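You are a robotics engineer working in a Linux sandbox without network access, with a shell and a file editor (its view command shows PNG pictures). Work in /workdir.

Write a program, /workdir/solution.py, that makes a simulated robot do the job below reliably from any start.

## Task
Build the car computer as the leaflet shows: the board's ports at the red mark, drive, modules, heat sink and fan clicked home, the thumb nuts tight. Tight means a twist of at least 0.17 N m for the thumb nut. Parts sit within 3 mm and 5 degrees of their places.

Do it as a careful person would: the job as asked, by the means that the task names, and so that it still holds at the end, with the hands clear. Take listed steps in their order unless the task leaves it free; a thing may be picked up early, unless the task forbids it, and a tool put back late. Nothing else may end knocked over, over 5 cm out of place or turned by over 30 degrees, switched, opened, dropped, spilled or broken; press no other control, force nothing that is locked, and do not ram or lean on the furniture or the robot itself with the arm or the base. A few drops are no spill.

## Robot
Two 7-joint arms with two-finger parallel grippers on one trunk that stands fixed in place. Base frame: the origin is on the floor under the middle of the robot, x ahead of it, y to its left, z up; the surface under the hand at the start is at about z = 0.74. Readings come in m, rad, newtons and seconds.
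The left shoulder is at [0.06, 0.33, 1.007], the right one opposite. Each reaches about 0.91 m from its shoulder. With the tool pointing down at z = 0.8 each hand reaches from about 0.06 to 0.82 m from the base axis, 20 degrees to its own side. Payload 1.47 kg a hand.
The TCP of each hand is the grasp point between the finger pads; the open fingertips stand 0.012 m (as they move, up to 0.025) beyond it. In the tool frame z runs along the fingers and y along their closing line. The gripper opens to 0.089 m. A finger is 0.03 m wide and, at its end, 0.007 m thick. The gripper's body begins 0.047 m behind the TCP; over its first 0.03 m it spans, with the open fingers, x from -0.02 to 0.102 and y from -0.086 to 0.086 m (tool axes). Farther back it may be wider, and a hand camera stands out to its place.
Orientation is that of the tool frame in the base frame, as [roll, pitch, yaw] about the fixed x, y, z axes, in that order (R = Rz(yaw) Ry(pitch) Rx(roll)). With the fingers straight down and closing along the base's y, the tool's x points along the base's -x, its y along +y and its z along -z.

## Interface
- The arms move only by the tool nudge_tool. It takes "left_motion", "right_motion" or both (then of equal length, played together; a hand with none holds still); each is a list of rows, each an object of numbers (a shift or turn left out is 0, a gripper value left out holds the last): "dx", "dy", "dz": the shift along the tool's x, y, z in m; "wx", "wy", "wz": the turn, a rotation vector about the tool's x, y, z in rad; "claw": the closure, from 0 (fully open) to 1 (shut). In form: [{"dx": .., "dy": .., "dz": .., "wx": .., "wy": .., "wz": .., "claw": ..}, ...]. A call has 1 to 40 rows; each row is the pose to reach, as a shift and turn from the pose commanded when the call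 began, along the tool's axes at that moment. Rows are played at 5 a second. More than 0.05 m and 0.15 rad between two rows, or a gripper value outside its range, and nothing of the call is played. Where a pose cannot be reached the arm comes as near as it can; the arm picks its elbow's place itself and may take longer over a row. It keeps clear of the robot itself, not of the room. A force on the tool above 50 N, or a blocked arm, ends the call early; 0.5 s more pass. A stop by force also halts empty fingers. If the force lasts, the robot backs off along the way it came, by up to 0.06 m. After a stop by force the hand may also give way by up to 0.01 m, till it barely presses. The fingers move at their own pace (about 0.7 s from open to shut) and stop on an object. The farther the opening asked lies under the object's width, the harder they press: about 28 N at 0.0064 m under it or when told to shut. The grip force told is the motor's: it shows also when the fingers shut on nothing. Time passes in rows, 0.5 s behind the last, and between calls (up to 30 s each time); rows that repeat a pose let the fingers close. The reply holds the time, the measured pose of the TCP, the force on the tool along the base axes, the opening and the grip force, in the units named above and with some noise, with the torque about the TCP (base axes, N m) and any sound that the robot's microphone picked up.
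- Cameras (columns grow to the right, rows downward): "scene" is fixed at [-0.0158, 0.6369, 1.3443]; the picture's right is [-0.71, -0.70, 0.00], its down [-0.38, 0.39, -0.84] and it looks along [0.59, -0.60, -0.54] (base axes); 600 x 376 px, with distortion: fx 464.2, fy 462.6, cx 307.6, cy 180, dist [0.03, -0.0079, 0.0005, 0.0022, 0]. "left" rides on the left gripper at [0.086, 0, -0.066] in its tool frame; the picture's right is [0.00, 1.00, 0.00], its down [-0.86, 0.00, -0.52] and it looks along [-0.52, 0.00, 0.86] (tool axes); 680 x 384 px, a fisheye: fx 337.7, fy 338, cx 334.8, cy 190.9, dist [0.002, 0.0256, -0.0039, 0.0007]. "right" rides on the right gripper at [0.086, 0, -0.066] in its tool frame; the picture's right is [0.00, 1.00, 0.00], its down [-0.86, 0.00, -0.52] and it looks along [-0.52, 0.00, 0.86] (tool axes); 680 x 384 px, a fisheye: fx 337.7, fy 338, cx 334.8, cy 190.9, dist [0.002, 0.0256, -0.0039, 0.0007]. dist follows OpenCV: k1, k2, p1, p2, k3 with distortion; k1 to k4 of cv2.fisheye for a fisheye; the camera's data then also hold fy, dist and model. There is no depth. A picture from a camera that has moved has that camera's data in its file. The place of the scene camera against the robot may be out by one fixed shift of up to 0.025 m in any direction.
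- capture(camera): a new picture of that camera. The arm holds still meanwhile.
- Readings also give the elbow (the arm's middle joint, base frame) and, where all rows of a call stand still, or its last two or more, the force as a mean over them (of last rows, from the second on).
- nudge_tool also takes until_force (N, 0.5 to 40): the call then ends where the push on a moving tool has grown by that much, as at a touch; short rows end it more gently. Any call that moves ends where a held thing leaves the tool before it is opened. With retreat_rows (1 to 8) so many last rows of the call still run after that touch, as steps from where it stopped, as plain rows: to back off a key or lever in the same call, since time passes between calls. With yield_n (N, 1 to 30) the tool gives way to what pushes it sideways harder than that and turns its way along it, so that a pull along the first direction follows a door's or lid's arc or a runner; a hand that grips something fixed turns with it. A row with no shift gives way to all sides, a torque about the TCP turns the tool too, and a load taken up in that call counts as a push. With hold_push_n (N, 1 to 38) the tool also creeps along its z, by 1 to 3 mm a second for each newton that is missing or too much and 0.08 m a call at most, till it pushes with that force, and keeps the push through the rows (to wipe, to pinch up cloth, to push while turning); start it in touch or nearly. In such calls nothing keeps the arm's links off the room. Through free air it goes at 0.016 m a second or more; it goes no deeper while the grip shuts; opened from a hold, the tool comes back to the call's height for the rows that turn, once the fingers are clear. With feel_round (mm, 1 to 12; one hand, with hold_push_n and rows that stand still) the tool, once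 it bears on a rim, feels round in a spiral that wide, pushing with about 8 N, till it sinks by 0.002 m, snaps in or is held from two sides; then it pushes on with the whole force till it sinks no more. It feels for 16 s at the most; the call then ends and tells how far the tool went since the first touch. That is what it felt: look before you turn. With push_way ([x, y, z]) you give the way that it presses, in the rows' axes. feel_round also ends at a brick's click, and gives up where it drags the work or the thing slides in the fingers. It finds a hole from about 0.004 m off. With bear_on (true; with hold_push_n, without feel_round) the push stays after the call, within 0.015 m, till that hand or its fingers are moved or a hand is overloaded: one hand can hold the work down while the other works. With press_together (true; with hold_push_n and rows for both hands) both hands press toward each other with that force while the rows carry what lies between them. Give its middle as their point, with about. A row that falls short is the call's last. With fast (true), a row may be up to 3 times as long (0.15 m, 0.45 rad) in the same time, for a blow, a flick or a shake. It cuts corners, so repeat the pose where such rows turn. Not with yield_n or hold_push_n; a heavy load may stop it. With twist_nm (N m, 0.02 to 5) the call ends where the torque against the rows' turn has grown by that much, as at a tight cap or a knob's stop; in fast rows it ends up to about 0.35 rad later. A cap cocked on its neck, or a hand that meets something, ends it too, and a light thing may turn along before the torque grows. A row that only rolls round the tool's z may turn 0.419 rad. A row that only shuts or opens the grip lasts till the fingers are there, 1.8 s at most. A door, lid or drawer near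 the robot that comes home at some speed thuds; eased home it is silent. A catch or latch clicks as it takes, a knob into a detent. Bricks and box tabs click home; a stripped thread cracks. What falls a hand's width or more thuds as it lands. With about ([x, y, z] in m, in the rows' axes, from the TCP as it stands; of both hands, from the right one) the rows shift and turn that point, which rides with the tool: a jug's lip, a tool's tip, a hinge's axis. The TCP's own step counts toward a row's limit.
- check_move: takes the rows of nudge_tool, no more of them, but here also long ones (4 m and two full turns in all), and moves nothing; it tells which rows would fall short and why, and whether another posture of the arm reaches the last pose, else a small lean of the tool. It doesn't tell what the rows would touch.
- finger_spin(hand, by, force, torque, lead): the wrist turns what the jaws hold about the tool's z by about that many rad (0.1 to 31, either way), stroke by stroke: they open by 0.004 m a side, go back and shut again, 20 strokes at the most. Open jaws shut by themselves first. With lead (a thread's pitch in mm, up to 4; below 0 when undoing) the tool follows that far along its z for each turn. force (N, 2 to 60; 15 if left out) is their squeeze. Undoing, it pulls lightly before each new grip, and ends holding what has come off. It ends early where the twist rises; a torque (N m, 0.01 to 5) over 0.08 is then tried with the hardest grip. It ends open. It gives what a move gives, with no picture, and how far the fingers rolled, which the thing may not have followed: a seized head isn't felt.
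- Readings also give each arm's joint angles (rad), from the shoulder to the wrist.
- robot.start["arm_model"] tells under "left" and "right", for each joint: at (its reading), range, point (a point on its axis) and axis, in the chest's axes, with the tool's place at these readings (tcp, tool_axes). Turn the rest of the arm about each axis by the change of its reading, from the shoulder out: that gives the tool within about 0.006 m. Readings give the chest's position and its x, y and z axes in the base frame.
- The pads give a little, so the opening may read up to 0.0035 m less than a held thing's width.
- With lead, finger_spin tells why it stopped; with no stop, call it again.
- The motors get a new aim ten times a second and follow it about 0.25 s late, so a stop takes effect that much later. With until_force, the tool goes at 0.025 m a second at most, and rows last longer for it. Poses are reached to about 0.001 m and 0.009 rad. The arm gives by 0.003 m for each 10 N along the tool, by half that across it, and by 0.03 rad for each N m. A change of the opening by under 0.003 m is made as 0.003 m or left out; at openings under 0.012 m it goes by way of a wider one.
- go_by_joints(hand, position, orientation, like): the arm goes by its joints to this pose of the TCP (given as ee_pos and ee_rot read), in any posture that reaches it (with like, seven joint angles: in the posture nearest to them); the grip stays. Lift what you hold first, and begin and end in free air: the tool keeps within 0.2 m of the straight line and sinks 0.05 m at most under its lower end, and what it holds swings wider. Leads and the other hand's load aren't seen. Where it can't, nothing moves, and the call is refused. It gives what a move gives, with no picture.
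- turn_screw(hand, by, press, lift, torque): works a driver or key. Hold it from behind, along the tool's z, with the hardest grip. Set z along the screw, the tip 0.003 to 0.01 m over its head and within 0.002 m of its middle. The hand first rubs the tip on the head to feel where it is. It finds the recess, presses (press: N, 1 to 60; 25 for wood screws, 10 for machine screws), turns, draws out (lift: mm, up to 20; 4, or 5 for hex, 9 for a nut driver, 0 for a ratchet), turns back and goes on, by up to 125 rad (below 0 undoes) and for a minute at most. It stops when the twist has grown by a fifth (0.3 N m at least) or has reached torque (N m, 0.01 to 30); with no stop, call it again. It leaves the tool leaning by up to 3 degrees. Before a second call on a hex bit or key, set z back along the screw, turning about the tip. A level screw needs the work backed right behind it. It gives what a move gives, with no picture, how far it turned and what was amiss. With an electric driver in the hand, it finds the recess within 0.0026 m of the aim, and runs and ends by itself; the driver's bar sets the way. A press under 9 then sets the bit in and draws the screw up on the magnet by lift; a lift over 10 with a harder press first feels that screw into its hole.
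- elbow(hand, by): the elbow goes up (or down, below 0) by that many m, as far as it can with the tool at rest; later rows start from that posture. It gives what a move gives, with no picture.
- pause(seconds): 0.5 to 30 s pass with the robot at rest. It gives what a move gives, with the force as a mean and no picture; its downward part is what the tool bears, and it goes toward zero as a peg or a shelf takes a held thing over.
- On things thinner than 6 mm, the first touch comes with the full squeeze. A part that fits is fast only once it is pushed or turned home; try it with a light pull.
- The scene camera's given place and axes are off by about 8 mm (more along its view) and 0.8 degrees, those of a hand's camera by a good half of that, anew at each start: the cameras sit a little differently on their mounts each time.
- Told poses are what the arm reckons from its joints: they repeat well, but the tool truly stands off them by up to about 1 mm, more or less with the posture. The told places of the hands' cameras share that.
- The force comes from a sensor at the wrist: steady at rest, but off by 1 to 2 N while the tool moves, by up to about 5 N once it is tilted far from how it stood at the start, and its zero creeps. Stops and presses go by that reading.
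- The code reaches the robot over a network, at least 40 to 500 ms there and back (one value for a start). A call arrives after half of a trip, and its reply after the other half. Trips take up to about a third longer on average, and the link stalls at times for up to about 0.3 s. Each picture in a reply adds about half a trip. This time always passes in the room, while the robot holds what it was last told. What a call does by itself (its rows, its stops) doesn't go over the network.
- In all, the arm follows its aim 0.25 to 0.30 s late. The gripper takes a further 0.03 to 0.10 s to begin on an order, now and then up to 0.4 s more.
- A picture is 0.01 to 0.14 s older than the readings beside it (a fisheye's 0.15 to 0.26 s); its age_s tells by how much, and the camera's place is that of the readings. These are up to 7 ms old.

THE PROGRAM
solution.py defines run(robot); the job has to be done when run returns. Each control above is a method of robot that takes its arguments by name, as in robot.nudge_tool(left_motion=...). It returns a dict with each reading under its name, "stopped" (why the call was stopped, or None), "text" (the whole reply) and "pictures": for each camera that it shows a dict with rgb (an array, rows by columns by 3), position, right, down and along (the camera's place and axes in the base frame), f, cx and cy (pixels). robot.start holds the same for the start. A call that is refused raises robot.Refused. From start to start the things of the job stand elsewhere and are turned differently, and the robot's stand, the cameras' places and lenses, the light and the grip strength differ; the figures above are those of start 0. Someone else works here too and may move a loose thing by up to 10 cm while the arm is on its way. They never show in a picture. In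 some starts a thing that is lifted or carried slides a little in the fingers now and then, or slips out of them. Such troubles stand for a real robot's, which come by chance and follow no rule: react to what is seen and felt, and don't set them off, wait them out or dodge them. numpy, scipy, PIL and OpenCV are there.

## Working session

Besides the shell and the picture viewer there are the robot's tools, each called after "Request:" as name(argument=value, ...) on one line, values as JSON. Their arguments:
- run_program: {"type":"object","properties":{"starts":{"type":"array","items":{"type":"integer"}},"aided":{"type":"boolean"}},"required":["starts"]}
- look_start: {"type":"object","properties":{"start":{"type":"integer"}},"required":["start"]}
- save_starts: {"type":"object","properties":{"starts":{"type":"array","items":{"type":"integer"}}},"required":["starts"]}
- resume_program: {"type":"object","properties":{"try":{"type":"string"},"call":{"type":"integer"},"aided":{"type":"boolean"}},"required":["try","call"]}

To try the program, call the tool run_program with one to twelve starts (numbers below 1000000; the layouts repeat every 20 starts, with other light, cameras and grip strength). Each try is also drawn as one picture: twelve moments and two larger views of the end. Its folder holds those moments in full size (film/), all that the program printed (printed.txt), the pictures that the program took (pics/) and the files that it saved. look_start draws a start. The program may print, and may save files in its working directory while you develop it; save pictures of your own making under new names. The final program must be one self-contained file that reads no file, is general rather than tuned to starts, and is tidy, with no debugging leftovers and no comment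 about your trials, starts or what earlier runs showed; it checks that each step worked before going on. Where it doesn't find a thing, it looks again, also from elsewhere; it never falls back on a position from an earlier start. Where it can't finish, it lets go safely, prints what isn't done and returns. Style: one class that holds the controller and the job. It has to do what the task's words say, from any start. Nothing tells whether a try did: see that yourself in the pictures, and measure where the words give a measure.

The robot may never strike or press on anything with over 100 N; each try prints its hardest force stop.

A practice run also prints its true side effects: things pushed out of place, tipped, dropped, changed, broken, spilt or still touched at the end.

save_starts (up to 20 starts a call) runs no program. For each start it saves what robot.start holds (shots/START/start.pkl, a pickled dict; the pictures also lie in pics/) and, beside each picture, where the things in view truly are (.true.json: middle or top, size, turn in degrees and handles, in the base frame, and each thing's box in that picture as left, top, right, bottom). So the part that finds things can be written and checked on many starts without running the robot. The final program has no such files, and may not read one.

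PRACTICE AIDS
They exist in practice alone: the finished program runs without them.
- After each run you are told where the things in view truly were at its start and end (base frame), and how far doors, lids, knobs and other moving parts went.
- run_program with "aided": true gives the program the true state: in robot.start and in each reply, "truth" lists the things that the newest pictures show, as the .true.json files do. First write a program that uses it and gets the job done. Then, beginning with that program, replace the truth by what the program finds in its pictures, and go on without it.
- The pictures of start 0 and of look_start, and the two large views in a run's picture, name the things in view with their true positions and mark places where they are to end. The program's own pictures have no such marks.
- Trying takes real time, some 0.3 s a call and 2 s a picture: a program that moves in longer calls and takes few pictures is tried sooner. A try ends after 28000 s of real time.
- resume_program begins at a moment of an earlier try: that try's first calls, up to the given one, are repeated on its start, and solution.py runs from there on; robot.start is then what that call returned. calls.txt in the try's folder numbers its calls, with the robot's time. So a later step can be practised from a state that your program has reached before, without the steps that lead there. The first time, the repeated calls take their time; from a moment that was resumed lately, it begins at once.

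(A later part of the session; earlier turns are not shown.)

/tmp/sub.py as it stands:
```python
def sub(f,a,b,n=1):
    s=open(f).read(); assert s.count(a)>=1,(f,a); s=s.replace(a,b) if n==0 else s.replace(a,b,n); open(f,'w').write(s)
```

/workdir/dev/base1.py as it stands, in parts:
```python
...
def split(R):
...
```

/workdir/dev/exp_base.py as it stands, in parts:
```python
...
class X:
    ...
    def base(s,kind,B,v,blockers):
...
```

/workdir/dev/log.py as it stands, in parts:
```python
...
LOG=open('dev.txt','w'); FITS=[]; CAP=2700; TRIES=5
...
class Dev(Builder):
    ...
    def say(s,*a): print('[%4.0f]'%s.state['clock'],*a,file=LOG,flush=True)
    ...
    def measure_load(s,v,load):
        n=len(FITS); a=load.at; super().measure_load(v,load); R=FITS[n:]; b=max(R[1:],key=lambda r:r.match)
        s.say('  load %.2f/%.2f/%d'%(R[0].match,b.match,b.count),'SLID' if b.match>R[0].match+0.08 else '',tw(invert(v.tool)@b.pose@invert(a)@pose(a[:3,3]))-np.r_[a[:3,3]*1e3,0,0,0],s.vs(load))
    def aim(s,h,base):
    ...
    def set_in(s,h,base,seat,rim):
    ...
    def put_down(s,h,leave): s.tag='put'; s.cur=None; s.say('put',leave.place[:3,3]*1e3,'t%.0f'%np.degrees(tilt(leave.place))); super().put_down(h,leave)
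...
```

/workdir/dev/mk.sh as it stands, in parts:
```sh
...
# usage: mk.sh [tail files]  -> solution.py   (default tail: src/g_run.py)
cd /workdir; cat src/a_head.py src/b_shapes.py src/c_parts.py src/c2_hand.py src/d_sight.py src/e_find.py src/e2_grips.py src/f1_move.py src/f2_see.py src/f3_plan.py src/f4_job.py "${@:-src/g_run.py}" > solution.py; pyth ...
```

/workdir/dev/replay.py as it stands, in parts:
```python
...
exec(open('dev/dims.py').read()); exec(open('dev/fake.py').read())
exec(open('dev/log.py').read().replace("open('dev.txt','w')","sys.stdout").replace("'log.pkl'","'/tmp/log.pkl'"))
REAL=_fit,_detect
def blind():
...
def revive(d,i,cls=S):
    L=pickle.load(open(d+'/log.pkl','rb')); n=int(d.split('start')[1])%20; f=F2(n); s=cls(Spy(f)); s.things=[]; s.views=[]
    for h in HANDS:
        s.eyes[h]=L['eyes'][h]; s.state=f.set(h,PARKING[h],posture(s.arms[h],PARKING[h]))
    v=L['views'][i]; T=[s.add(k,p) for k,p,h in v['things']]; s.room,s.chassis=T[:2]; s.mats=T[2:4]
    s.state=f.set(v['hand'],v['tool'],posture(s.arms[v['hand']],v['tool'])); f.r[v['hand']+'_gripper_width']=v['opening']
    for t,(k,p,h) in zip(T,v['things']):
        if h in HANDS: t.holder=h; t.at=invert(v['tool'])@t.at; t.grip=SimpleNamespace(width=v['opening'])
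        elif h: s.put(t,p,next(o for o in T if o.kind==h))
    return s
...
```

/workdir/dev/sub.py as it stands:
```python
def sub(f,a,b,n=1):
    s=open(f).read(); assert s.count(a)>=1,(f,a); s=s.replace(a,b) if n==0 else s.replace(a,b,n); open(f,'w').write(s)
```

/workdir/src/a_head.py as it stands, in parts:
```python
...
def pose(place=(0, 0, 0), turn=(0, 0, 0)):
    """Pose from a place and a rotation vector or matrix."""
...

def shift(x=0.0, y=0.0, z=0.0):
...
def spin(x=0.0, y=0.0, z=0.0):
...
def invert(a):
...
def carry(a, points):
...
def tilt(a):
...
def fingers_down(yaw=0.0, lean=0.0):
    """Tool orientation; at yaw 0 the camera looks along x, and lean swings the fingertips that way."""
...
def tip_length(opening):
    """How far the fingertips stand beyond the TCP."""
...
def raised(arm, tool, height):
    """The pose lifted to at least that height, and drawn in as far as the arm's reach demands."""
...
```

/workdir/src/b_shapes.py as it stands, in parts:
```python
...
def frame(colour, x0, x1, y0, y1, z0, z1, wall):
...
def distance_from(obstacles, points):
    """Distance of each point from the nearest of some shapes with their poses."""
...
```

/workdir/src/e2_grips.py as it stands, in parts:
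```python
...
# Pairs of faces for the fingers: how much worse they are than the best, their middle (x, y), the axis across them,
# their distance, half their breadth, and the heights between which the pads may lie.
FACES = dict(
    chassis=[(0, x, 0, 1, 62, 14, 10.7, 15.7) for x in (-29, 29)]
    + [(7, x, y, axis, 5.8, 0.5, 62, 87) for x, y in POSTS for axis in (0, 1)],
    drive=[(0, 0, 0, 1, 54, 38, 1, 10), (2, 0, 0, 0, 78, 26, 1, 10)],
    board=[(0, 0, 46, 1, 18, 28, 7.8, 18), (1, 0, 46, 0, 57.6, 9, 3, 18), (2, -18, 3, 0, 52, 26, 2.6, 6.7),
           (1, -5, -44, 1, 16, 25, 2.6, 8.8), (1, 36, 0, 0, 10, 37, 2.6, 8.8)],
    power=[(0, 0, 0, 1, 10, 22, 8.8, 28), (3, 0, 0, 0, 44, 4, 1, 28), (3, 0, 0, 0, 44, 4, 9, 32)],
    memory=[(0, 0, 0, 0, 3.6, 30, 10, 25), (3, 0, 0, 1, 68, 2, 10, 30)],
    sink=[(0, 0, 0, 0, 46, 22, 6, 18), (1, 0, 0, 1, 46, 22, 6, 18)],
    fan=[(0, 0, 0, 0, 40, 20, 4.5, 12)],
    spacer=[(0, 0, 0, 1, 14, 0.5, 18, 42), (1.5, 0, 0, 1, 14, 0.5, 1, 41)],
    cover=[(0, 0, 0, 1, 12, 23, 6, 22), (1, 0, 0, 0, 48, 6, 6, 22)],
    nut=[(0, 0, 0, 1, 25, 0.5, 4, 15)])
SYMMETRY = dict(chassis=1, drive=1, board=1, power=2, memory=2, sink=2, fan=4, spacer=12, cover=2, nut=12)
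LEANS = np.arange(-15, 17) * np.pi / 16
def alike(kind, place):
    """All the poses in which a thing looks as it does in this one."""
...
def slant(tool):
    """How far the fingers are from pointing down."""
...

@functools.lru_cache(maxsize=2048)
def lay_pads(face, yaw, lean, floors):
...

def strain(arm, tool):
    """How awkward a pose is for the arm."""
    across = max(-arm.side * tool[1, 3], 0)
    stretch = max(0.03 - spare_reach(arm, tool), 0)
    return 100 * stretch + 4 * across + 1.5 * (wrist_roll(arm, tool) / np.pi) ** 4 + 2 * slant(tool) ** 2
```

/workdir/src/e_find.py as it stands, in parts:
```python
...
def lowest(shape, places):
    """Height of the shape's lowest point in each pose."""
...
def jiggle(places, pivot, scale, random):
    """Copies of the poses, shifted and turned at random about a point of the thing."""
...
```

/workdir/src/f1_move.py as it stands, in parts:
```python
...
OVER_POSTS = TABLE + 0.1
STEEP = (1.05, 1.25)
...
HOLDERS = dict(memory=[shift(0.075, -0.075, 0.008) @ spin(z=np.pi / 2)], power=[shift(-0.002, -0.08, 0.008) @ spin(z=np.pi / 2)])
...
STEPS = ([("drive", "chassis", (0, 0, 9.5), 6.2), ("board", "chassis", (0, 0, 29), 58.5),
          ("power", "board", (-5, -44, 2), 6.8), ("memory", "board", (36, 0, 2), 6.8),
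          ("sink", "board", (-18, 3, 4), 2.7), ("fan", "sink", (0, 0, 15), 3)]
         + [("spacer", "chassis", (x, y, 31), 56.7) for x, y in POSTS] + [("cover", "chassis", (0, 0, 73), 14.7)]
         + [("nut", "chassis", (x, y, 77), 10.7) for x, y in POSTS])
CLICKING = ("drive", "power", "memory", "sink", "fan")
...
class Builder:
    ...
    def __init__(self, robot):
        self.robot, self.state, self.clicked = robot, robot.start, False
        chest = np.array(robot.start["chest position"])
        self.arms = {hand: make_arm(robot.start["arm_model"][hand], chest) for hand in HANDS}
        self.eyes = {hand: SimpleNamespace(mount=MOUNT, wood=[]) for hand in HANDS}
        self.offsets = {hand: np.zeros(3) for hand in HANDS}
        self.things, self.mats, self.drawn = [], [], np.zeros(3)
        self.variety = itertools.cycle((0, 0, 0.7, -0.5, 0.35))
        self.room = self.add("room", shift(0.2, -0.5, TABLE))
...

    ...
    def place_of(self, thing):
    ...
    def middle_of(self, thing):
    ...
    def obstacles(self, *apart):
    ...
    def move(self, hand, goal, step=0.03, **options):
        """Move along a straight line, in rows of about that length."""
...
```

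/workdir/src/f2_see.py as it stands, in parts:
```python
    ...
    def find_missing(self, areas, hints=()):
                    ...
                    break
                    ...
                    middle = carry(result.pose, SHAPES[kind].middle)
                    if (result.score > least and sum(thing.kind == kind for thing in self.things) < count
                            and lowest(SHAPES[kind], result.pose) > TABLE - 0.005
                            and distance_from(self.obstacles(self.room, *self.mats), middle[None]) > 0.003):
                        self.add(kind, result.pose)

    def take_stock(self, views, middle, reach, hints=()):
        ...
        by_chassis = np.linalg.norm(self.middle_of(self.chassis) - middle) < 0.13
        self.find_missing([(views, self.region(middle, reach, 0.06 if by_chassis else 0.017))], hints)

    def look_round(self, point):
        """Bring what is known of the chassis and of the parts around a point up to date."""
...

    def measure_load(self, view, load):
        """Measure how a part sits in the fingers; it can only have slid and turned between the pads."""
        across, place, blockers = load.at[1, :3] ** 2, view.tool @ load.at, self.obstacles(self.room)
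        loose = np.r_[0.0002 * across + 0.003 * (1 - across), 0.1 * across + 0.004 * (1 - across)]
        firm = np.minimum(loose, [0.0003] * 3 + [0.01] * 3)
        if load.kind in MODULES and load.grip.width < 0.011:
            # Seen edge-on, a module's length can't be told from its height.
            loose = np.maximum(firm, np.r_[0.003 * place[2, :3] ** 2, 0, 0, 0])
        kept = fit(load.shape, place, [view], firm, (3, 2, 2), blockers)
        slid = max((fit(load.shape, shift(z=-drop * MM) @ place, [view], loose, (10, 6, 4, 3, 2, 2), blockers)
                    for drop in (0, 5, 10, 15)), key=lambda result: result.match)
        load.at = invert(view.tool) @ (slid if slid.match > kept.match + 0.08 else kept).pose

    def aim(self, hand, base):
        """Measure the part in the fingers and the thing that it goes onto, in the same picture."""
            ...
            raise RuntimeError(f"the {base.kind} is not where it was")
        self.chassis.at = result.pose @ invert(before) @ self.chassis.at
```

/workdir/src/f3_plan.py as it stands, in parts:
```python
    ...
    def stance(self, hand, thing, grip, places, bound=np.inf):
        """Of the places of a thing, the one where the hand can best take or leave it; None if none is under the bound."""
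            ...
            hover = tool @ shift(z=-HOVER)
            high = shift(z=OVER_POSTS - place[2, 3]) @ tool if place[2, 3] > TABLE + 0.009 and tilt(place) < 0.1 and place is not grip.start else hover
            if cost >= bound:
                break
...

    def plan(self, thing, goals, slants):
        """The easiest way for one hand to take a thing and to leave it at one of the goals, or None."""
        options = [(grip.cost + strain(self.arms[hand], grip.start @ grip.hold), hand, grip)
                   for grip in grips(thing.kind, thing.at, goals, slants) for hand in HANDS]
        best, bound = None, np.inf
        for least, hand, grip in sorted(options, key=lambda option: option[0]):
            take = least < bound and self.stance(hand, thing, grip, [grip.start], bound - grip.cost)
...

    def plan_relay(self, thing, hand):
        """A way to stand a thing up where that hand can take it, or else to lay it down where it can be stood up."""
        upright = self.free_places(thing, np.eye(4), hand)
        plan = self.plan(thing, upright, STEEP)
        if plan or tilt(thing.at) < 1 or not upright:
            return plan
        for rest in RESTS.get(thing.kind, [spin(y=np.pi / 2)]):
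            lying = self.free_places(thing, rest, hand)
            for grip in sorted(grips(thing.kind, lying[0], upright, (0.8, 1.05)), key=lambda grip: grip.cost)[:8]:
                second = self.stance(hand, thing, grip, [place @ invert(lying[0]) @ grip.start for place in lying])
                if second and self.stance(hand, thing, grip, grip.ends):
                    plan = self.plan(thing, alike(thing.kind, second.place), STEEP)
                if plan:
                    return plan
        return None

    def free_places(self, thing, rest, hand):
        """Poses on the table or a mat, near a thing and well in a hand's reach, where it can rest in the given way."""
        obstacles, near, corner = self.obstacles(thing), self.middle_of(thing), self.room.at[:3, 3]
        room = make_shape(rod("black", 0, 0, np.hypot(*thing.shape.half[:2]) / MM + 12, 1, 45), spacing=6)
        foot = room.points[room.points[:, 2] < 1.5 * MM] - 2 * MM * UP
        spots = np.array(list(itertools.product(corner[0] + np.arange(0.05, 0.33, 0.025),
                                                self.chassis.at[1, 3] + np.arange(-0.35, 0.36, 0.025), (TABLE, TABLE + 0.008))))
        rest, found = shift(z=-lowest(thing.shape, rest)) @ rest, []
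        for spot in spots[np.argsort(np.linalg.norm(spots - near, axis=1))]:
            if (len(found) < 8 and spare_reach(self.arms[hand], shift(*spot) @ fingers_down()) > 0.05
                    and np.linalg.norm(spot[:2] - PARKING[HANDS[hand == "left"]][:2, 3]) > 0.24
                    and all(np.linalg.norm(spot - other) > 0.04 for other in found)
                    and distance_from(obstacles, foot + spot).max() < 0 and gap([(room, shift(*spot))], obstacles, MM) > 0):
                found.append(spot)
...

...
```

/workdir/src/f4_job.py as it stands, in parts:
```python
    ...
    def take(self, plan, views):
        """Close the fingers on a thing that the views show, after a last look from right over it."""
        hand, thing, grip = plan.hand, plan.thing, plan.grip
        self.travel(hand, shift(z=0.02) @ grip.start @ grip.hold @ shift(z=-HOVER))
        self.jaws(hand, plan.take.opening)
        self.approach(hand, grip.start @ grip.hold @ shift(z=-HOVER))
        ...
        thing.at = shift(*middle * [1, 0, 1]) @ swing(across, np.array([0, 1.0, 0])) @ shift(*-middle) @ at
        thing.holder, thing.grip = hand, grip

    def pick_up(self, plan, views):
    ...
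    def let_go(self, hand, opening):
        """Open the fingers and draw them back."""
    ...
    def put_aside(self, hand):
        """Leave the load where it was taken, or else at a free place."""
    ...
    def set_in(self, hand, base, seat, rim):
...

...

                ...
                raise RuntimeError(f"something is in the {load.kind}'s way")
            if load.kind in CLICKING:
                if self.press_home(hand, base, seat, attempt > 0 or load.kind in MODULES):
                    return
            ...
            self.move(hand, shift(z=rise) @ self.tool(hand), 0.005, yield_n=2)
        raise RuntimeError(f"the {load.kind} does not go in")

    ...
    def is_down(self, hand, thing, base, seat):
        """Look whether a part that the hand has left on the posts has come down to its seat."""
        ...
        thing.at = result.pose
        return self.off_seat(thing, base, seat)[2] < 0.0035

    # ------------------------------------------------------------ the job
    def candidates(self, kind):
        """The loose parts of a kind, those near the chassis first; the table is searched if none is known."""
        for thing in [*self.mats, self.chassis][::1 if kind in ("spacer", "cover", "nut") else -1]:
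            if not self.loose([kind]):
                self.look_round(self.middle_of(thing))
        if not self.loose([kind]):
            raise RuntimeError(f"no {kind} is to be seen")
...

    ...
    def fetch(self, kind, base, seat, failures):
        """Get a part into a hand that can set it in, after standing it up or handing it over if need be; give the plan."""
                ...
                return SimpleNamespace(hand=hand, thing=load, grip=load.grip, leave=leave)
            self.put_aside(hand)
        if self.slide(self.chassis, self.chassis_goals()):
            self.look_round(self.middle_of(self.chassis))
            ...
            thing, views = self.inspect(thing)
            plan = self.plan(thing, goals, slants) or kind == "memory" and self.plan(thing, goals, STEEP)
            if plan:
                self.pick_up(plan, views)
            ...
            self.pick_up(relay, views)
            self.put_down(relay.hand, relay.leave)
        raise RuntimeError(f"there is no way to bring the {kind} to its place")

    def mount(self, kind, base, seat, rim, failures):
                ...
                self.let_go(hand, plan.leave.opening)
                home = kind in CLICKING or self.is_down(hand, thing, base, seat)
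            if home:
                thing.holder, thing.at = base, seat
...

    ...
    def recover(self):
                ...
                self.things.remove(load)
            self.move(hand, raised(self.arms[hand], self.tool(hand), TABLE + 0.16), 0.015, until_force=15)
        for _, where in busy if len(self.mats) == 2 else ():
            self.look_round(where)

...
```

```bash
cd /workdir && ls runs | tr '\n' ' ' && grep -h -B3 -A2 -E "left the tool|slipped" runs/01[1-4]_*/dev.txt | grep -v "hardest" | cut -c1-220 | head -90
```

```text
002_start0 003_start0 004_start5 005_start9 006_start1 006_start10 006_start13 006_start3 007_start5 008_start5 009_start5 010_start20 010_start21 010_start22 010_start23 010_start24 010_start26 010_start27 010_start28 010_start29 010_start30 010_start32 010_start34 011_start25 011_start27 011_start29 012_start27 013_start27 014_start41 014_start43 014_start45 014_start46 014_start47 014_start49 014_start50 014_start53 014_start54 014_start55 014_start56 014_start59 016_start45 [ 228]   find power 0.52(0.65)[563 222 766]<[-1  0  2] y-0 t0/0> | rest [0.15]
[ 228] take power left c0.1 w10 d15 slant 0/0 open 24/24 v29
[ 248]   last 0.78/74 [ 0.  -0.   0.1 -0.3  0.   0.5] <[-1  0  2] y0 t0/0> w 10.0
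[ 254]     ! 158 go_by_joints stopped (left hand): the held thing left the tool; the commanded pose is now the measured one
[ 254] TROUBLE  stopped (left hand): the held thing left the tool; the commanded pose is now the measured one
[ 255] look_round [571.6 139.4 872. ] v 30
[ 271]   find power 0.59(0.77)[553 138 746]<[-1  0  1] y-0 t90/91> | rest [0.32, 0.25]
--
[ 456]   find sink 0.64(0.77)[601 340 758]<[0 0 1] y0 t0/0> | rest [0.21, 0.16]
[ 456] take sink left c0.0 w46 d12 slant 0/0 open 60/60 v43
[ 472]   last 0.75/178 [ 0.2  0.4  0.2 -0.2  0.1  0. ] <[0 0 1] y0 t0/0> w 46.1
[ 474]     ! 257 nudge_tool stopped in row 4 (left hand): the held thing left the tool; the commanded pose is now the measured one
[ 474] TROUBLE  the sink has slipped out of the fingers
[ 479] look_round [601.1 339.9 807.8] v 44
[ 494]   find sink 0.58(0.64)[599 340 756]<[ 0  0 -1] y-0 t0/0> | rest [0.26, 0.25]
--
[ 195]   find board 0.55(0.68)[657 419 764]<[0 0 1] y1 t10/10> | rest []
[ 195] take board left c0.4 w18 d10 slant 10/0 open 32/32 v23
[ 211]   last 0.76/702 [ 0.  -0.3  0.5 -0.1 -0.  -0.1] <[0 0 1] y1 t10/10> w 17.8
[ 215]     ! 108 nudge_tool stopped in row 3 (left hand): the held thing left the tool; the commanded pose is now the measured one
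[ 215] TROUBLE  the board has slipped out of the fingers
[ 216] look_round [626.1 387.8 900.6] v 24
[ 230]   find board 0.59(0.73)[619 401 767]<[-1  0  1] y-0 t0/0> | rest []
--
[ 297]   find memory 0.40(0.55)[588 213 762]<[-1  0 -1] y0 t0/0> | rest [0.31, 0.3]
[ 297] take memory left c0.0 w4 d15 slant 0/0 open 18/18 v34
[ 317]   last 0.62/108 [-0.2 -0.3 -0.2 -0.   0.2 -0.2] <[-1  0 -1] y0 t0/0> w 3.6
[ 320]     ! 191 nudge_tool stopped in row 3 (left hand): the held thing left the tool; the commanded pose is now the measured one
[ 320] TROUBLE  the memory has slipped out of the fingers
[ 321] look_round [588.3 212.9 900.5] v 35
[ 336]   find memory 0.63(0.69)[557 235 756]<[-2  3  0] y7 t73/102> | rest [0.48, 0.48]
--
[1145] take spacer right c5.7 w14 d5 slant 45/45 open 28/28 v90
[1172]   last 0.80/60 [ 1.3 -0.2  0.5 -0.2  0.   0. ] <[-1  0  2] t90/90> w 12.8
[1174] put [ 545.7 -155.3  748. ] t0
[1185] TROUBLE  the spacer has slipped out of the fingers
[1186]     ! 597 nudge_tool stopped in row 1 (right hand): the held thing left the tool; the commanded pose is now the measured one
[1186] look_round [ 536.6 -135.2  812.3] v 91
[1206]   find spacer 0.87(0.95)[ 544 -152  769]<[0 0 0] t0/180> | rest [0.2]
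--
[2264]   find nut 0.86(0.95)[ 446 -275  748]<[0 0 1] t0/0> | rest [0.11]
[2264] take nut right c0.6 w25 d11 slant 0/0 open 39/39 v140
[2288]   last 0.80/54 [ 0.6  0.1 -0.2  0.1 -0.1  0. ] <[0 0 1] t0/0> w 24.8
[2294]     ! 965 go_by_joints heard: thud | stopped (right hand): the held thing left the tool; the commanded pose is now the measured one
[2294] TROUBLE  stopped (right hand): the held thing left the tool; the commanded pose is now the measured one
[2296] look_round [ 474.8 -260.   910.6] v 141
[2314]   find nut 0.64(0.78)[ 464 -268  748]<[0 0 1] t0/0> | rest [0.26]
```

```bash
cd /workdir && cat > /tmp/p.py <<'EOF'
exec(open('dev/sub.py').read())
sub('src/f1_move.py','("fan", "sink", (0, 0, 15), 3)','("fan", "board", (-18, 3, 19), 3)')
s=open('src/f2_see.py').read()
a=s.index('    def measure_load'); b=s.index('    def aim(')
s=s[:a]+'''    def measure_load(self, view, load):
        """Measure how a part sits in the fingers; since it was taken it can only have slid down between the pads."""
        place, blockers, across = view.tool @ load.grip.at, self.obstacles(self.room), load.grip.at[1, :3] ** 2
        firm = np.r_[0.0003 - 0.0001 * across, 0.004 + 0.006 * across]
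        loose = firm + np.r_[0.004 * place[2, :3] ** 2, 0.1 * across * (load.shape.radius > 0.06)]
        results = [fit(load.shape, place, [view], firm, (3, 2, 2), blockers)]
        results[0].match += 0.08
        # Seen edge-on, the memory's length can't be told from its height.
        for drop in (3, 7, 11) if load.kind != "memory" else ():
            results.append(fit(load.shape, shift(z=-drop * MM) @ place, [view], loose, (8, 5, 3, 2, 2), blockers))
        load.at = invert(view.tool) @ max(results, key=lambda result: result.match).pose

'''+s[b:]
open('src/f2_see.py','w').write(s)
sub('src/f2_see.py','''        self.chassis.at = result.pose @ invert(before) @ self.chassis.at''','''        root = base.holder or base
        root.at = result.pose @ invert(before) @ root.at''')
sub('src/f4_job.py','''        thing.holder, thing.grip = hand, grip
''','''        thing.holder, thing.grip, grip.at = hand, grip, thing.at
''')
sub('src/f4_job.py','''        raise RuntimeError(f"the {load.kind} does not go in")''','''        self.put_aside(hand)
        raise RuntimeError(f"the {load.kind} does not go in")''')
sub('src/f4_job.py','''[2] < 0.0035
''','''[2] < (0.006 if thing.kind == "spacer" else 0.0035)
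''')
sub('src/f4_job.py','''                home = kind in CLICKING or self.is_down(hand, thing, base, seat)
''','''                if kind in CLICKING and not self.clicked:
                    raise RuntimeError(f"the {kind} has come loose again")
                home = kind in CLICKING or self.is_down(hand, thing, base, seat)
''')
EOF
python3 /tmp/p.py && sed -n 1,200p dev/t9.py && cat dev/fake.py dev/dims.py
```

```text
exec(open('dev/t7.py').read().split("if __name__")[0]); exec(open('dev/fake.py').read())
def scene(n):
    import os
    V,C=prep(n); s=Builder(Fake(n%20)); F=furnish(V,C); s.chassis.at=C; s.room.at=F['room']
    s.mats=[s.add(k,F[k]) for k in ('right_mat','left_mat')]; s.add('leaflet',F['leaflet'])
    W={h:[v for v in V if v.tag=='survey' and v.hand==h] for h in HANDS}
    f=f'/tmp/scene{n}.pkl'
    if os.path.exists(f):
        for k,P in pickle.load(open(f,'rb')): s.add(k,P)
    else:
        t=time.time(); s.find_missing([(W[h],s.region(m.at[:3,3],0.26,0.017)) for h,m in zip(HANDS[::-1],s.mats)])
        for th in s.loose(['sink']): th.at=fins_along_y(th.at,W['left'])
        pickle.dump([(t.kind,t.at) for t in s.loose()],open(f,'wb')); TT=truth(n)
        if __name__=='__main__' and sys.argv[0].endswith('t9.py'): print(n,'%.0fs'%(time.time()-t),len(s.loose()),' | '.join(th.kind[:3]+' '+err(th.kind,th.at,TT) for th in s.loose()))
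    return s
if __name__=='__main__':
    for n in map(int,sys.argv[1].split(',')): scene(n)
# kinematic stand-in for the robot (no pictures)
class Fake:
    class Refused(Exception): pass
    def __init__(s,n):
        s.start=pickle.load(open(f'shots/{n}/start.pkl','rb')); s.r=dict(s.start); s.n=0
        s.arms={h:make_arm(s.start['arm_model'][h],np.array(s.start['chest position'])) for h in HANDS}
    def set(s,h,T,q):
        s.r=dict(s.r); s.r[h+'_ee_pos']=T[:3,3]; s.r[h+'_ee_rot']=Rotation.from_matrix(T[:3,:3]).as_euler('xyz'); s.r['stopped']=None
        if q is not None: s.r[h+'_joint angles']=q
        return s.r
    def go_by_joints(s,hand,position,orientation,like):
        print('   go',hand,np.array(position),np.array(like)); return s.set(hand,pose(position,Rotation.from_euler('xyz',orientation).as_matrix()),like)
    def nudge_tool(s,**k):
        h='left' if 'left_motion' in k else 'right'; rows=k[h+'_motion']; d=np.array([rows[-1].get(x,0) for x in ROW_KEYS])
        T=pose(s.r[h+'_ee_pos'],Rotation.from_euler('xyz',s.r[h+'_ee_rot']).as_matrix())@pose(d[:3],d[3:])
        if d.any(): print('   nudge',h,T[:3,3])
        s.set(h,T,posture(s.arms[h],T))
        if 'claw' in rows[0]: s.r[h+'_gripper_width']=(1-rows[0]['claw'])*FULL_OPENING
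        return s.r
    def capture(s,camera): return s.start
import sys,pickle,time
exec(''.join(open(f'src/{f}.py').read() for f in ('a_head','b_shapes','c_parts','c2_hand','d_sight','e_find','e2_grips','f1_move','f2_see','f3_plan','f4_job')))
np.set_printoptions(precision=2,suppress=True,linewidth=170)
NOM=pose([0.0864,0,-0.0664],[-0.426,-0.426,1.5284])
def mkview(pic,tool,eye,opening=0.089):
    v=make_view(pic,tool,eye,opening); v.rgb=pic['rgb']; return v
def load5():
    L=pickle.load(open('runs/004_start5/log.pkl','rb')); C=pickle.load(open('dev/corr5.pkl','rb')); V=[]
    for l,c in zip(L,C):
        p=l['pic']; u,_,v=np.linalg.svd(np.c_[p['right'],p['down'],p['along']]); cam=pose(p['position'],u@v)@pose(c[:3],c[3:])
        r=l['read']; h=l['hand']; tool=pose(r[h+'_ee_pos'],Rotation.from_euler('xyz',r[h+'_ee_rot']).as_matrix())
        w=mkview(p,tool,SimpleNamespace(mount=invert(tool)@cam),r[h+'_gripper_width']); w.tag=l['tag']; w.hand=h; V.append(w)
    return V
def fmask(v):
    w=v.opening*500; t=tip_length(v.opening)*1e3
    return make_shape(both_ways(box(None,-18,18,w-2,w+16,t-50,t+2)+box(None,-18,18,w-8,w+50,t-90,t-36)))
def edges_of(shape,T,v,R,extra=(),mask=True):
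    e=visible_edges(shape,T,v,([(fmask(v),v.tool)] if mask else [])+list(extra)); e.off,e.w=match_edges(shape,e,v,R); e.uv=e.pixels; return e
def fitdims(solids,T,Vs,freeze=(),iters=10,flat=True,extra=(),sd0=0.001,ties=(),fixz=False,vs=1,Rs=(6,5,4,4,3,3,3,2,2,2,2,2,2,2)):
    solids=[(c,r,l.copy(),h.copy()) for c,r,l,h in solids]; s0=np.array([np.r_[l,h] for _,_,l,h in solids])
    for it in range(iters):
        sh=make_shape(solids,1.5); R=Rs[it]; A=[];b=[];ws=[]; n=len(solids); M=[]
        for vi,v in enumerate(Vs):
            m=edges_of(sh,T,v,R,extra); M.append(m); G=m.slope; J=np.zeros((len(G),6+6*n+6*len(Vs))); J[:,:3]=G; J[:,3:6]=np.cross(m.points,G); J[:,6+6*n+6*vi:12+6*n+6*vi]=J[:,:6]
            own=m.owner; lo,hi=sh.low[own],sh.high[own]; f=(m.points-lo)/np.maximum(hi-lo,1e-6)
            for k in range(3):
                J[np.arange(len(own)),6+6*own+k]=G[:,k]*(1-f[:,k]); J[np.arange(len(own)),9+6*own+k]=G[:,k]*f[:,k]
            A.append(J);b.append(m.off);ws.append(m.w)
        A=np.vstack(A);b=np.concatenate(b);w0=np.concatenate(ws); x=np.zeros(A.shape[1]); cur=np.array([np.r_[l,h] for _,_,l,h in solids])
        sd=np.full((n,6),sd0 if it>=2 else 1e-6)
        for i,k in freeze: sd[i,k]=1e-7
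        pri=np.r_[1e-2,1e-2,1e-7 if fixz else 1e-2,[1e-6 if flat else 1]*2,1,sd.ravel(),np.tile([1e-4*vs]*3+[3e-4]*3,len(Vs))]; mu=np.r_[np.zeros(6),(s0-cur).ravel(),np.zeros(6*len(Vs))]
        for _ in range(4):
            w=w0/(1+((A@x-b)/(R*0.25))**2); H=A.T@(A*w[:,None])+np.diag(1/pri**2); 
            for i,(c,r,l,h) in enumerate(solids):
                cs=[]
                if r: e=np.zeros(len(x)); e[6+6*i+np.array([0,3,1,4])]=[-1,1,1,-1]; cs.append(e)
                if h[2]-l[2]<1e-4: e=np.zeros(len(x)); e[6+6*i+np.array([2,5])]=[-1,1]; cs.append(e)
                for e in cs: H+=np.outer(e,e)*1e14
            for (i,k),(j,l),s in ties:
                e=np.zeros(len(x)); e[6+6*i+k]=1; e[6+6*j+l]=-s; H+=np.outer(e,e)*1e14
            x=np.linalg.solve(H,A.T@(w*b)+mu/pri**2)
        T=T@pose(x[:3],x[3:6]); cur=cur+x[6:6+6*n].reshape(n,6); solids=[(c,r,q[:3],q[3:]) for (c,r,_,_),q in zip(solids,cur)]
    print('pose',T[:3,3]*1e3,np.degrees(heading(T)).round(2),'tilt',np.degrees(tilt(T)).round(2),'rms',np.sqrt(np.average((A@x-b)**2,weights=w)).round(2))
    se=np.sqrt(np.diag(np.linalg.inv(H)))[6:6+6*n].reshape(n,6)
    for (c,r,l,h),e in zip(solids,se):
        v=np.c_[l,h].ravel()*1e3; e=np.c_[e[:3],e[3:]].ravel()
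        print('  ',c,'rod' if r else 'box',' '.join(f'{a:.1f}'+('?' if q>4e-4 else '') for a,q in zip(v,e)))
    return T,solids,M
def overlay(v,m,size=(600,420),zmax=7):
    c=(m.uv.min(0)+m.uv.max(0))/2; z=min(min(np.array(size)/(np.ptp(m.uv,axis=0)+16)),zmax); A=np.array([[-z,0,size[0]/2+z*c[0]],[0,-z,size[1]/2+z*c[1]]])
    im=cv2.warpAffine((255*(np.clip(v.image[...,::-1],0,255)/255.)**0.7).astype(np.uint8),A,size,flags=cv2.INTER_CUBIC)
    for p,o,w in zip(m.uv,m.off,m.w):
        q=A@np.r_[p,1]; cv2.circle(im,(int(q[0]*16),int(q[1]*16)),12,(255,255,0) if abs(o)<0.8 and w>0.2 else (255,0,255),-1,cv2.LINE_AA,4)
    return im
def grid(ims,cols,f='pics/m.png'):
    while len(ims)%cols: ims.append(np.zeros_like(ims[0]))
    cv2.imwrite(f,np.vstack([np.hstack(ims[i:i+cols]) for i in range(0,len(ims),cols)]))
def crop(v,P,r,size=(400,300)):
    c=project(v,np.array(P)); d=np.linalg.norm(camera_of(v)[:3,3]-P); z=size[0]/(2*r/d*338)
    A=np.array([[-z,0,size[0]/2+z*c[0]],[0,-z,size[1]/2+z*c[1]]])
    return cv2.warpAffine((255*(np.clip(v.image[...,::-1],0,255)/255.)**0.7).astype(np.uint8),A,size,flags=cv2.INTER_CUBIC)
def P0(x,y,z,yaw): return shift(x,y,z)@spin(z=np.radians(yaw))
def symties(i): return [((i,0),(i,3),-1),((i,1),(i,4),-1)]
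NAMES={'computer chassis':'chassis','main board':'board','clear cover':'cover','red spacer':'spacer','disk drive':'drive','heat sink':'sink','cooling fan':'fan','memory module':'memory','power module':'power','thumb nut':'nut'}
def truth(n):
    import json,glob
    out={}
    for t in json.load(open(glob.glob(f'shots/{n%20}/pics/*scene*.true.json')[0]))['things']: out.setdefault(NAMES[t['name']],[]).append(t)
    return out
def loadlog(f):
    L=pickle.load(open(f,'rb')); eyes={h:SimpleNamespace(mount=MOUNT.copy(),wood=[]) for h in HANDS}; V=[]
    for l in L:
        if 'tool' not in l:
            r=l['read']; h=l['hand']; l['tool']=pose(r[h+'_ee_pos'],Rotation.from_euler('xyz',r[h+'_ee_rot']).as_matrix()); l['opening']=r[h+'_gripper_width']
        v=mkview(l['pic'],l['tool'],eyes[l['hand']],l['opening']); v.tag=l['tag']; v.hand=l['hand']; v.truth=l.get('truth'); learn_wood(v); V.append(v)
    return V,eyes
LOGS={5:'runs/004_start5/log.pkl',1:'runs/006_start1/log.pkl',3:'runs/006_start3/log.pkl',10:'runs/006_start10/log.pkl',13:'runs/006_start13/log.pkl'}
def loadrun(d):
    import glob,json
    L=pickle.load(open(d+'/log.pkl','rb')); L=L['views'] if isinstance(L,dict) else L
    F=sorted([f for f in glob.glob(d+'/pics/*.png') if not f.split('/')[-1].startswith('000') and 'scene' not in f],key=lambda f:int(f.split('/')[-1].split('_')[0]))
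    eyes={h:SimpleNamespace(mount=MOUNT.copy(),wood=[]) for h in HANDS}; V=[]
    for l,f in zip(L,F[-len(L):] if len(F)>len(L) else F):
        p=json.load(open(f[:-3]+'json')); p['rgb']=cv2.imread(f)[...,::-1]
        v=mkview(p,l['tool'],eyes[l['hand']],l['opening']); v.tag=l['tag']; v.hand=l['hand']; v.file=f; v.meta=l
        if 'mount' in l: v.eye.mount=l['mount']
        if l['tag'] in('chassis','survey'): learn_wood(v)
        V.append(v)
    return V,eyes
NEW=[20,21,22,23,24,26,27,28,30,32,34]
```

```bash
cd /workdir && cat > /tmp/p.py <<'EOF'
exec(open('dev/sub.py').read())
f='src/e2_grips.py'
sub(f,'''# their distance, half their breadth, and the heights between which the pads may lie.
''','''# their distance, half their breadth, and the heights between which the pads may lie (for top and bottom, along x).
''')
sub(f,'''(3, 0, 0, 0, 44, 4, 9, 32)],''','''(3, 0, 0, 0, 44, 4, 9, 32),
           (4, 0, 0, 2, 33, 1, -22, 22)],''')
sub(f,'''(3, 0, 0, 1, 68, 2, 10, 30)],''','''(3, 0, 0, 1, 68, 2, 10, 30), (4, 0, 0, 2, 30, 30, -2, 2)],''')
sub(f,'''(1.5, 0, 0, 1, 14, 0.5, 1, 41)],''','''(1.5, 0, 0, 1, 14, 0.5, 1, 41), (3, 0, 0, 2, 42, 4, -6, 6)],''')
sub(f,'''nut=[(0, 0, 0, 1, 25, 0.5, 4, 15)])''','''nut=[(0, 0, 0, 1, 25, 0.5, 4, 15), (3, 0, 0, 2, 15, 4, -6, 6)])
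FACE_AXES = spin(z=np.pi / 2), np.eye(4), pose(turn=np.eye(3)[:, [1, 2, 0]])''')
s=open(f).read()
a=s.index('@functools.lru_cache(maxsize=2048)'); b=s.index('def strain')
s=s[:a]+'''@functools.lru_cache(maxsize=4096)
def lay_pads(face, yaw, lean, aside, floors):
    """The tool's pose on a pair of faces, as deep as the floors allow; these are planes in the thing's frame."""
    cost, x, y, axis, width, breadth, low, high = face
    centre = shift(x * MM, y * MM, width / 2 * MM * (axis == 2)) @ FACE_AXES[axis] @ shift(z=(low + high) / 2 * MM)
    turn, half, steps = fingers_down(yaw, lean), (high - low) / 2 * MM, np.linspace(-1, 1, 7)
    spots = np.array([(a * breadth * MM, 0, b * half) for a in steps for b in steps]) @ turn[:3, :3]
    sideways = np.arange(-14, 15, 2) if lean and not aside else aside
    tips = np.stack(np.meshgrid(sideways, 0, np.arange(-12, 25, 0.2)), -1).reshape(-1, 3) * MM
    inside = np.minimum(tips[:, 2:] - spots[:, 2], 0.015 - np.abs(tips[:, :1] - spots[:, 0]))
    corners = carry(turn, tips[:, None] + np.array(list(itertools.product((-15, 15), (-width / 2 - 8, width / 2 + 8), [0]))) * MM)
    floors = np.array(floors)
    free = np.all((carry(centre, corners) @ floors[:, :3].T >= floors[:, 3]) & (corners[..., 2:] > -half - 1e-6), axis=(1, 2))
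    best = np.argmax(free * (1 + np.clip(inside, 0, 0.008).mean(1) - 0.01 * np.abs(tips).sum(1)))
    depth = inside[best].max() * free[best]
    return dict(hold=centre @ turn @ shift(*tips[best] - tip_length(width * MM) * UP), width=width * MM, middle=centre[:3, 3],
                depth=depth, cost=cost + 0.1 * abs(aside) + 6 * max(1 - depth / 0.01, 0) ** 2)


def grips(kind, place, goals, slants, tight=False):
    """The ways to take a thing so that it can be held at some of the goals, with the fingers slanting no more than given.

    In a tight spot the fingers may also take it with less of their pads.
    """
    def floor(at, spare):
        return (*at[2, :3].round(3), round(lowest(SHAPES[kind], at) - at[2, 3] + spare * MM, 4))

    spares, asides, least = ((0, 2.6, 5, 8.4), (0, -10, 10), 1.5 * MM) if tight else ((0.8, 2.6), (0,), 2.4 * MM)
    found, starts = [], alike(kind, place)
    for face in FACES[kind]:
        yaws = (0, np.pi) if SYMMETRY[kind] == 1 or face[3] == 2 else (0,)
        for yaw, lean in itertools.product(yaws, LEANS if face[3] < 2 else (0, np.pi / 2)):
            turn = FACE_AXES[face[3]] @ fingers_down(yaw, lean)
            ends = [goal for goal in goals if slant(goal @ turn) < slants[1]]
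            for start, aside in itertools.product(starts if ends else (), asides):
                depth = np.inf
                for spare in spares if slant(start @ turn) < slants[0] else ():
                    floors = floor(start, spare), floor(ends[0], min(spare, 2.6))
                    grip = SimpleNamespace(**lay_pads(face, yaw, lean, aside, floors), start=start, ends=ends)
                    if least < grip.depth < depth:
                        grip.cost += 8 * slant(ends[0] @ turn) * (slants[1] < 1)
                        found.append(grip)
                        depth = grip.depth
    return found


'''+s[b:]
open(f,'w').write(s)

f='src/f3_plan.py'
sub(f,'''    def plan(self, thing, goals, slants):
        """The easiest way for one hand to take a thing and to leave it at one of the goals, or None."""
        options = [(grip.cost + strain(self.arms[hand], grip.start @ grip.hold), hand, grip)
                   for grip in grips(thing.kind, thing.at, goals, slants) for hand in HANDS]
        best, bound = None, np.inf
''','''    def plan(self, thing, goals, slants, tight=False):
        """The easiest way for one hand to take a thing and to leave it at one of the goals, or None."""
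        options, best, bound = [], None, np.inf
        for grip in grips(thing.kind, thing.at, goals, slants, tight):
            tool = grip.start @ grip.hold
            # A grip that was tried before, with the thing lying there still, has not worked.
            grip.cost += np.sum(np.abs((np.reshape(self.tried, (-1, 4, 4)) - tool) * [1, 1, 1, 20]).max((1, 2)) < 0.12) ** 2
            options += [(grip.cost + strain(self.arms[hand], tool), hand, grip) for hand in HANDS]
''')
s=open(f).read()
a=s.index('    def plan_relay'); b=s.index('    def free_places')
s=s[:a]+'''    def plan_relay(self, thing, hand):
        """A way to stand a thing up where that hand can take it, or else to lay it down where it can be stood up."""
        upright = self.stands(thing, hand)
        for tight in (False, True) if upright else ():
            plan = self.plan(thing, upright, STEEP, tight or thing.kind == "memory")
            for rest in RESTS.get(thing.kind, []) if tilt(thing.at) > 0.5 else ():
                plan = plan or self.plan(thing, self.beds(thing, rest, hand, upright), STEEP, tight)
            if plan:
                return plan
        return None

    def stands(self, thing, hand):
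        """Poses in which a thing can stand upright; the memory can do so only in its holder."""
        if thing.kind == "memory":
            return alike("memory", self.mats[-1].at @ HOLDERS["memory"][0])
        return self.free_places(thing, np.eye(4), hand)

    def beds(self, thing, rest, hand, upright):
        """Poses in which a thing lies in the given way, and from which it can be stood up."""
        lying = self.free_places(thing, rest, hand)
        ways = grips(thing.kind, lying[0], upright, (0.8, 1.05), thing.kind == "memory") if lying else []
        for grip, helper in itertools.product(sorted(ways, key=lambda grip: grip.cost)[:16], HANDS):
            second = self.stance(helper, thing, grip, grip.ends) and self.stance(
                helper, thing, grip, [place @ invert(lying[0]) @ grip.start for place in lying])
            if second:
                return alike(thing.kind, second.place)
        return []

'''+s[b:]
open(f,'w').write(s)
sub(f,'''            high = shift(z=OVER_POSTS - place[2, 3]) @ tool if place[2, 3] > TABLE + 0.009 and tilt(place) < 0.1 and place is not grip.start else hover
''','''            seated = place is not grip.start and tilt(place) < 0.1 and (place[2, 3] > TABLE + 0.009 or thing.kind == "memory")
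            high = shift(z=OVER_POSTS - place[2, 3]) @ tool if seated else hover
''')
sub('src/f1_move.py','self.things, self.mats, self.drawn = [], [], np.zeros(3)','self.things, self.mats, self.tried, self.drawn = [], [], [], np.zeros(3)')
f='src/f4_job.py'
sub(f,'''        hand, thing, grip = plan.hand, plan.thing, plan.grip
''','''        hand, thing, grip = plan.hand, plan.thing, plan.grip
        self.tried.append(grip.start @ grip.hold)
''')
sub(f,'''            if load.kind in CLICKING:
                if self.press_home''','''            if load.kind in CLICKING and base not in self.mats:
                if self.press_home''')
sub(f,'''            plan = self.plan(thing, goals, slants) or kind == "memory" and self.plan(thing, goals, STEEP)
''','''            plan = self.plan(thing, goals, slants)
''')
sub(f,'''            self.put_down(relay.hand, relay.leave)
''','''            if kind == "memory" and tilt(relay.leave.place) < 0.1:
                self.set_in(relay.hand, self.mats[-1], invert(self.mats[-1].at) @ relay.leave.place, 0.008)
                self.let_go(relay.hand, relay.leave.opening)
            else:
                self.put_down(relay.hand, relay.leave)
''')
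sub(f,'''            self.move(hand, raised(self.arms[hand], self.tool(hand), TABLE + 0.16), 0.015, until_force=15)
''','''            up = raised(self.arms[hand], self.tool(hand), TABLE + 0.16)
            if self.move(hand, up, 0.015, until_force=15):
                self.move(hand, up, 0.015, until_force=15)
''')
sub(f,'''        for thing in [*self.mats, self.chassis][::1 if kind in ("spacer", "cover", "nut") else -1]:
            if not self.loose([kind]):
                self.look_round(self.middle_of(thing))
''','''        right, left, middle = (self.middle_of(thing) for thing in (*self.mats, self.chassis))
        likely = [right, middle, left] if kind in ("spacer", "cover", "nut") else [left, middle, right]
        for point in likely + [left + [0, 0.27, 0], right + [0.1, -0.1, 0], left + [0.15, 0.1, 0]]:
            if not self.loose([kind]):
                self.look_round(point)
''')
f='src/f2_see.py'
sub(f,'''                    if (result.score > least and sum(thing.kind == kind for thing in self.things) < count
                            and lowest(SHAPES[kind], result.pose) > TABLE - 0.005
                            and distance_from(self.obstacles(self.room, *self.mats), middle[None]) > 0.003):
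''','''                    taken = self.obstacles(self.room, *self.mats, self.chassis if middle[2] > TABLE + 0.035 else None)
                    if (result.score > least and sum(thing.kind == kind for thing in self.things) < count
                            and lowest(SHAPES[kind], result.pose) > TABLE - 0.005
                            and distance_from(taken, middle[None]) > 0.003):
''')
sub(f,'0.06 if by_chassis','0.09 if by_chassis')
f='dev/log.py'
sub(f,'''R=FITS[n:]; b=max(R[1:],key=lambda r:r.match)
        s.say('  load %.2f/%.2f/%d'%(R[0].match,b.match,b.count),'SLID' if b.match>R[0].match+0.08 else '',''','''R=FITS[n:]; b=max(R,key=lambda r:r.match)
        s.say('  load %.2f/%.2f/%d'%(R[0].match-0.08,max([0]+[r.match for r in R[1:]]),b.count),'SLID' if b is not R[0] else '',''')
sub('dev/replay.py','t.grip=SimpleNamespace(width=v[\'opening\'])','t.grip=SimpleNamespace(width=v[\'opening\'],at=t.at)')
EOF
python3 /tmp/p.py
cat > dev/cover.py <<'EOF'
# offline: synthetic drops -> is there a chain of plans?
exec(open('dev/replay.py').read())
import io,contextlib
blind()
def rest_z(sh,P,obs):
    lo,hi=-0.005,0.12; P=shift(z=TABLE-lowest(sh,P))@P
    near=[(o,a) for o,a in obs if np.linalg.norm((carry(a,o.middle)-carry(P,sh.middle))[:2])<o.radius+sh.radius]
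    z=0.1
    while z>0:
        g=gap([(sh,shift(z=z)@P)],near,0.02) if near else 1
        if g<0.0002: break
        z-=max(g,0.0002)
    return shift(z=max(z,0))@P
def drop(s,t,xy,rng,rest):
    sh=t.shape; obs=s.obstacles(t,s.room); P=spin(z=rng.uniform(0,7))@rest; P=shift(*(np.r_[xy,0]-carry(P,sh.middle)))@P; P=rest_z(sh,P,obs)
    for sc in np.r_[[1]*25,[.4]*25,[.12]*15]:
        Q=rest_z(sh,jiggle(P[None],sh.middle,np.array([.002,.002,0,.15,.15,.03])*sc,rng)[0],obs)
        if carry(Q,sh.middle)[2]<carry(P,sh.middle)[2]-2e-5: P=Q
    return P
if __name__=='__main__':
    kind=sys.argv[1]; seeds=range(int(sys.argv[2]),int(sys.argv[3])); k=[st[0] for st in STEPS].index(kind)
    for seed in seeds:
        rng=np.random.default_rng(seed); d='runs/014_start%d'%[43,49,56,45,47,59][seed%6]; L=pickle.load(open(d+'/log.pkl','rb'))
        i=next(i for i,v in enumerate(L['views']) if v['tag']=='inspect '+kind)
        s=revive(d,i); t=s.loose([kind])[0]
        for o in s.loose([kind])[1:]: o.kind='x'+kind
        f=rng.uniform(0,1)**2; xy=(s.middle_of(t)*(1-f)+f*s.middle_of(s.chassis))[:2]+rng.normal(size=2)*0.025
        rests=RESTS.get(kind,[])*2*(kind in('memory','power','spacer','nut'))+[np.eye(4)]*(kind not in('memory','spacer'))
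        t.at=drop(s,t,xy,rng,rests[rng.integers(len(rests))]); P=t.at; t0=time.time(); LOG=io.StringIO(); res='ok'
        try: s.fetch(kind,next(o for o in s.things if o.kind==STEPS[k][1]),shift(*np.array(STEPS[k][2])*MM),0)
        except RuntimeError as e: res='FAIL '+str(e)[:20]
        near=min((gap([(t.shape,shift(z=.002)@P)],[(o.shape,s.place_of(o))],.1),o.kind) for o in s.things if o is not t and o is not s.room)
        print(seed,res,'z%.0f t%.0f'%((lowest(t.shape,P)-TABLE)*1e3,np.degrees(tilt(P))),'%s %.0f'%(near[1],near[0]*1e3),'%.0fs'%(time.time()-t0),' / '.join(' '.join(l.split(']')[1].split()[2:8]) for l in LOG.getvalue().split('\n') if '] take' in l),flush=True)
EOF
export OMP_NUM_THREADS=1; (timeout 550 python3 dev/cover.py memory 0 14 > /tmp/a.txt 2>&1 & timeout 550 python3 dev/cover.py spacer 0 14 > /tmp/b.txt 2>&1; wait); cat /tmp/a.txt /tmp/b.txt | cut -c1-200
```

```text
0 FAIL there is no way to b z0 t93 memory -1 2s 
1 FAIL there is no way to b z9 t89 memory -1 1s 
2 FAIL there is no way to b z9 t109 memory -1 2s 
3 FAIL there is no way to b z15 t90 memory -1 2s 
4 FAIL there is no way to b z0 t50 memory -0 21s 
5 FAIL there is no way to b z0 t107 memory -0 1s 
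6 FAIL there is no way to b z0 t90 memory -1 2s 
7 ok z9 t93 chassis 2 1s left c9.9 w68 d2 slant 59/34 / left c1.3 w4 d15 slant 0/0
8 FAIL there is no way to b z9 t91 memory -1 1s 
9 FAIL there is no way to b z36 t83 memory -1 2s 
10 FAIL there is no way to b z35 t91 memory -1 2s 
11 ok z9 t89 left_mat 2 1s left c8.9 w68 d3 slant 55/34 / left c1.0 w4 d15 slant 0/0
12 ok z17 t90 left_mat 2 1s left c9.2 w68 d2 slant 56/34 / left c1.0 w4 d15 slant 0/0
13 FAIL there is no way to b z0 t89 memory -0 2s 
0 ok z0 t74 right_mat 2 21s right c8.0 w14 d7 slant 7/68 / right c1.0 w14 d15 slant 0/0
1 ok z8 t90 right_mat 2 4s right c8.6 w14 d3 slant 23/67 / left c1.0 w14 d15 slant 0/0
2 ok z9 t90 right_mat 2 3s right c4.5 w14 d5 slant 56/34 / left c1.6 w14 d15 slant 0/0
   GO left sag 0 dev 103 [-0.5 -0.7  0.   2.5 -0.   1.4 -2.1] [ 0.8  0.1  0.   2.2 -0.   0.8 -0. ] [ 300.  470. 1030.] [395.3  -1.5 870. ]
3 ok z9 t90 right_mat 2 3s right c4.5 w14 d4 slant 34/56 / left c1.0 w14 d15 slant 0/0
4 ok z61 t90 fan 2 4s left c4.4 w14 d4 slant 34/56 / left c1.0 w14 d15 slant 0/0
   GO right sag 20 dev 32 [ 0.9  0.1 -0.   2.3 -0.5  0.7 -1.5] [ 0.3  0.1  0.1  2.2  0.7  0.9 -2.1] [392.1 -11.4 870. ] [440.1 -68.4 870. ]
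   GO right sag 22 dev 35 [ 1.5  0.2 -0.1  2.2 -0.7  1.5 -0.5] [ 0.8 -0.2 -0.   2.5  0.1  0.9  0.7] [251. -31. 870.] [305.  -73.6 870. ]
5 ok z9 t90 chassis 2 5s right c6.6 w14 d4 slant 34/56 / left c1.3 w14 d15 slant 0/0
   GO right sag 26 dev 26 [ 0.5  0.4 -0.1  1.8 -0.5  0.9  1.6] [ 1.3  0.6 -0.2  1.9 -1.   1.4 -0.7] [ 615.5 -170.4  870. ] [430.8  -2.7 870. ]
6 ok z9 t90 right_mat 2 3s right c4.9 w14 d5 slant 23/68 / right c1.0 w14 d15 slant 0/0
7 ok z8 t90 right_mat 2 4s right c5.8 w14 d5 slant 23/67 / left c1.0 w14 d15 slant 0/0
8 ok z8 t90 right_mat 2 3s right c4.6 w14 d4 slant 34/56 / left c1.4 w14 d15 slant 0/0
9 ok z0 t90 chassis 3 4s right c9.7 w14 d3 slant 22/68 / right c1.0 w14 d15 slant 0/0
   GO left sag 21 dev 27 [ 0.9 -0.1  0.   3.   0.1 -0.5 -0. ] [ 0.9  0.  -0.   2.3 -0.1  0.7 -2.2] [342.4  28.9 870. ] [359.1   0.8 870. ]
10 ok z47 t138 sink 1 4s left c1.2 w14 d14 slant 3/45 / left c1.0 w14 d15 slant 0/0
11 ok z4 t75 right_mat 2 10s right c4.3 w42 d6 slant 15/0 / left c4.4 w14 d4 slant 34/56 / left c1.0 w14 d15 slant 0/0
12 ok z9 t90 right_mat 2 6s right c3.9 w42 d9 slant 0/30 / right c4.5 w14 d5 slant 56/34 / right c1.0 w14 d15 slant 0/0
   GO right sag 24 dev 36 [ 0.4  0.1  0.   2.4  0.5  0.4 -0.9] [ 0.9  0.4 -0.1  1.8 -0.6  1.1 -1. ] [509.  -96.3 870. ] [499.6 -31.8 870. ]
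13 ok z0 t90 chassis 1 4s right c5.5 w14 d3 slant 34/56 / right c1.1 w14 d15 slant 0/0
```

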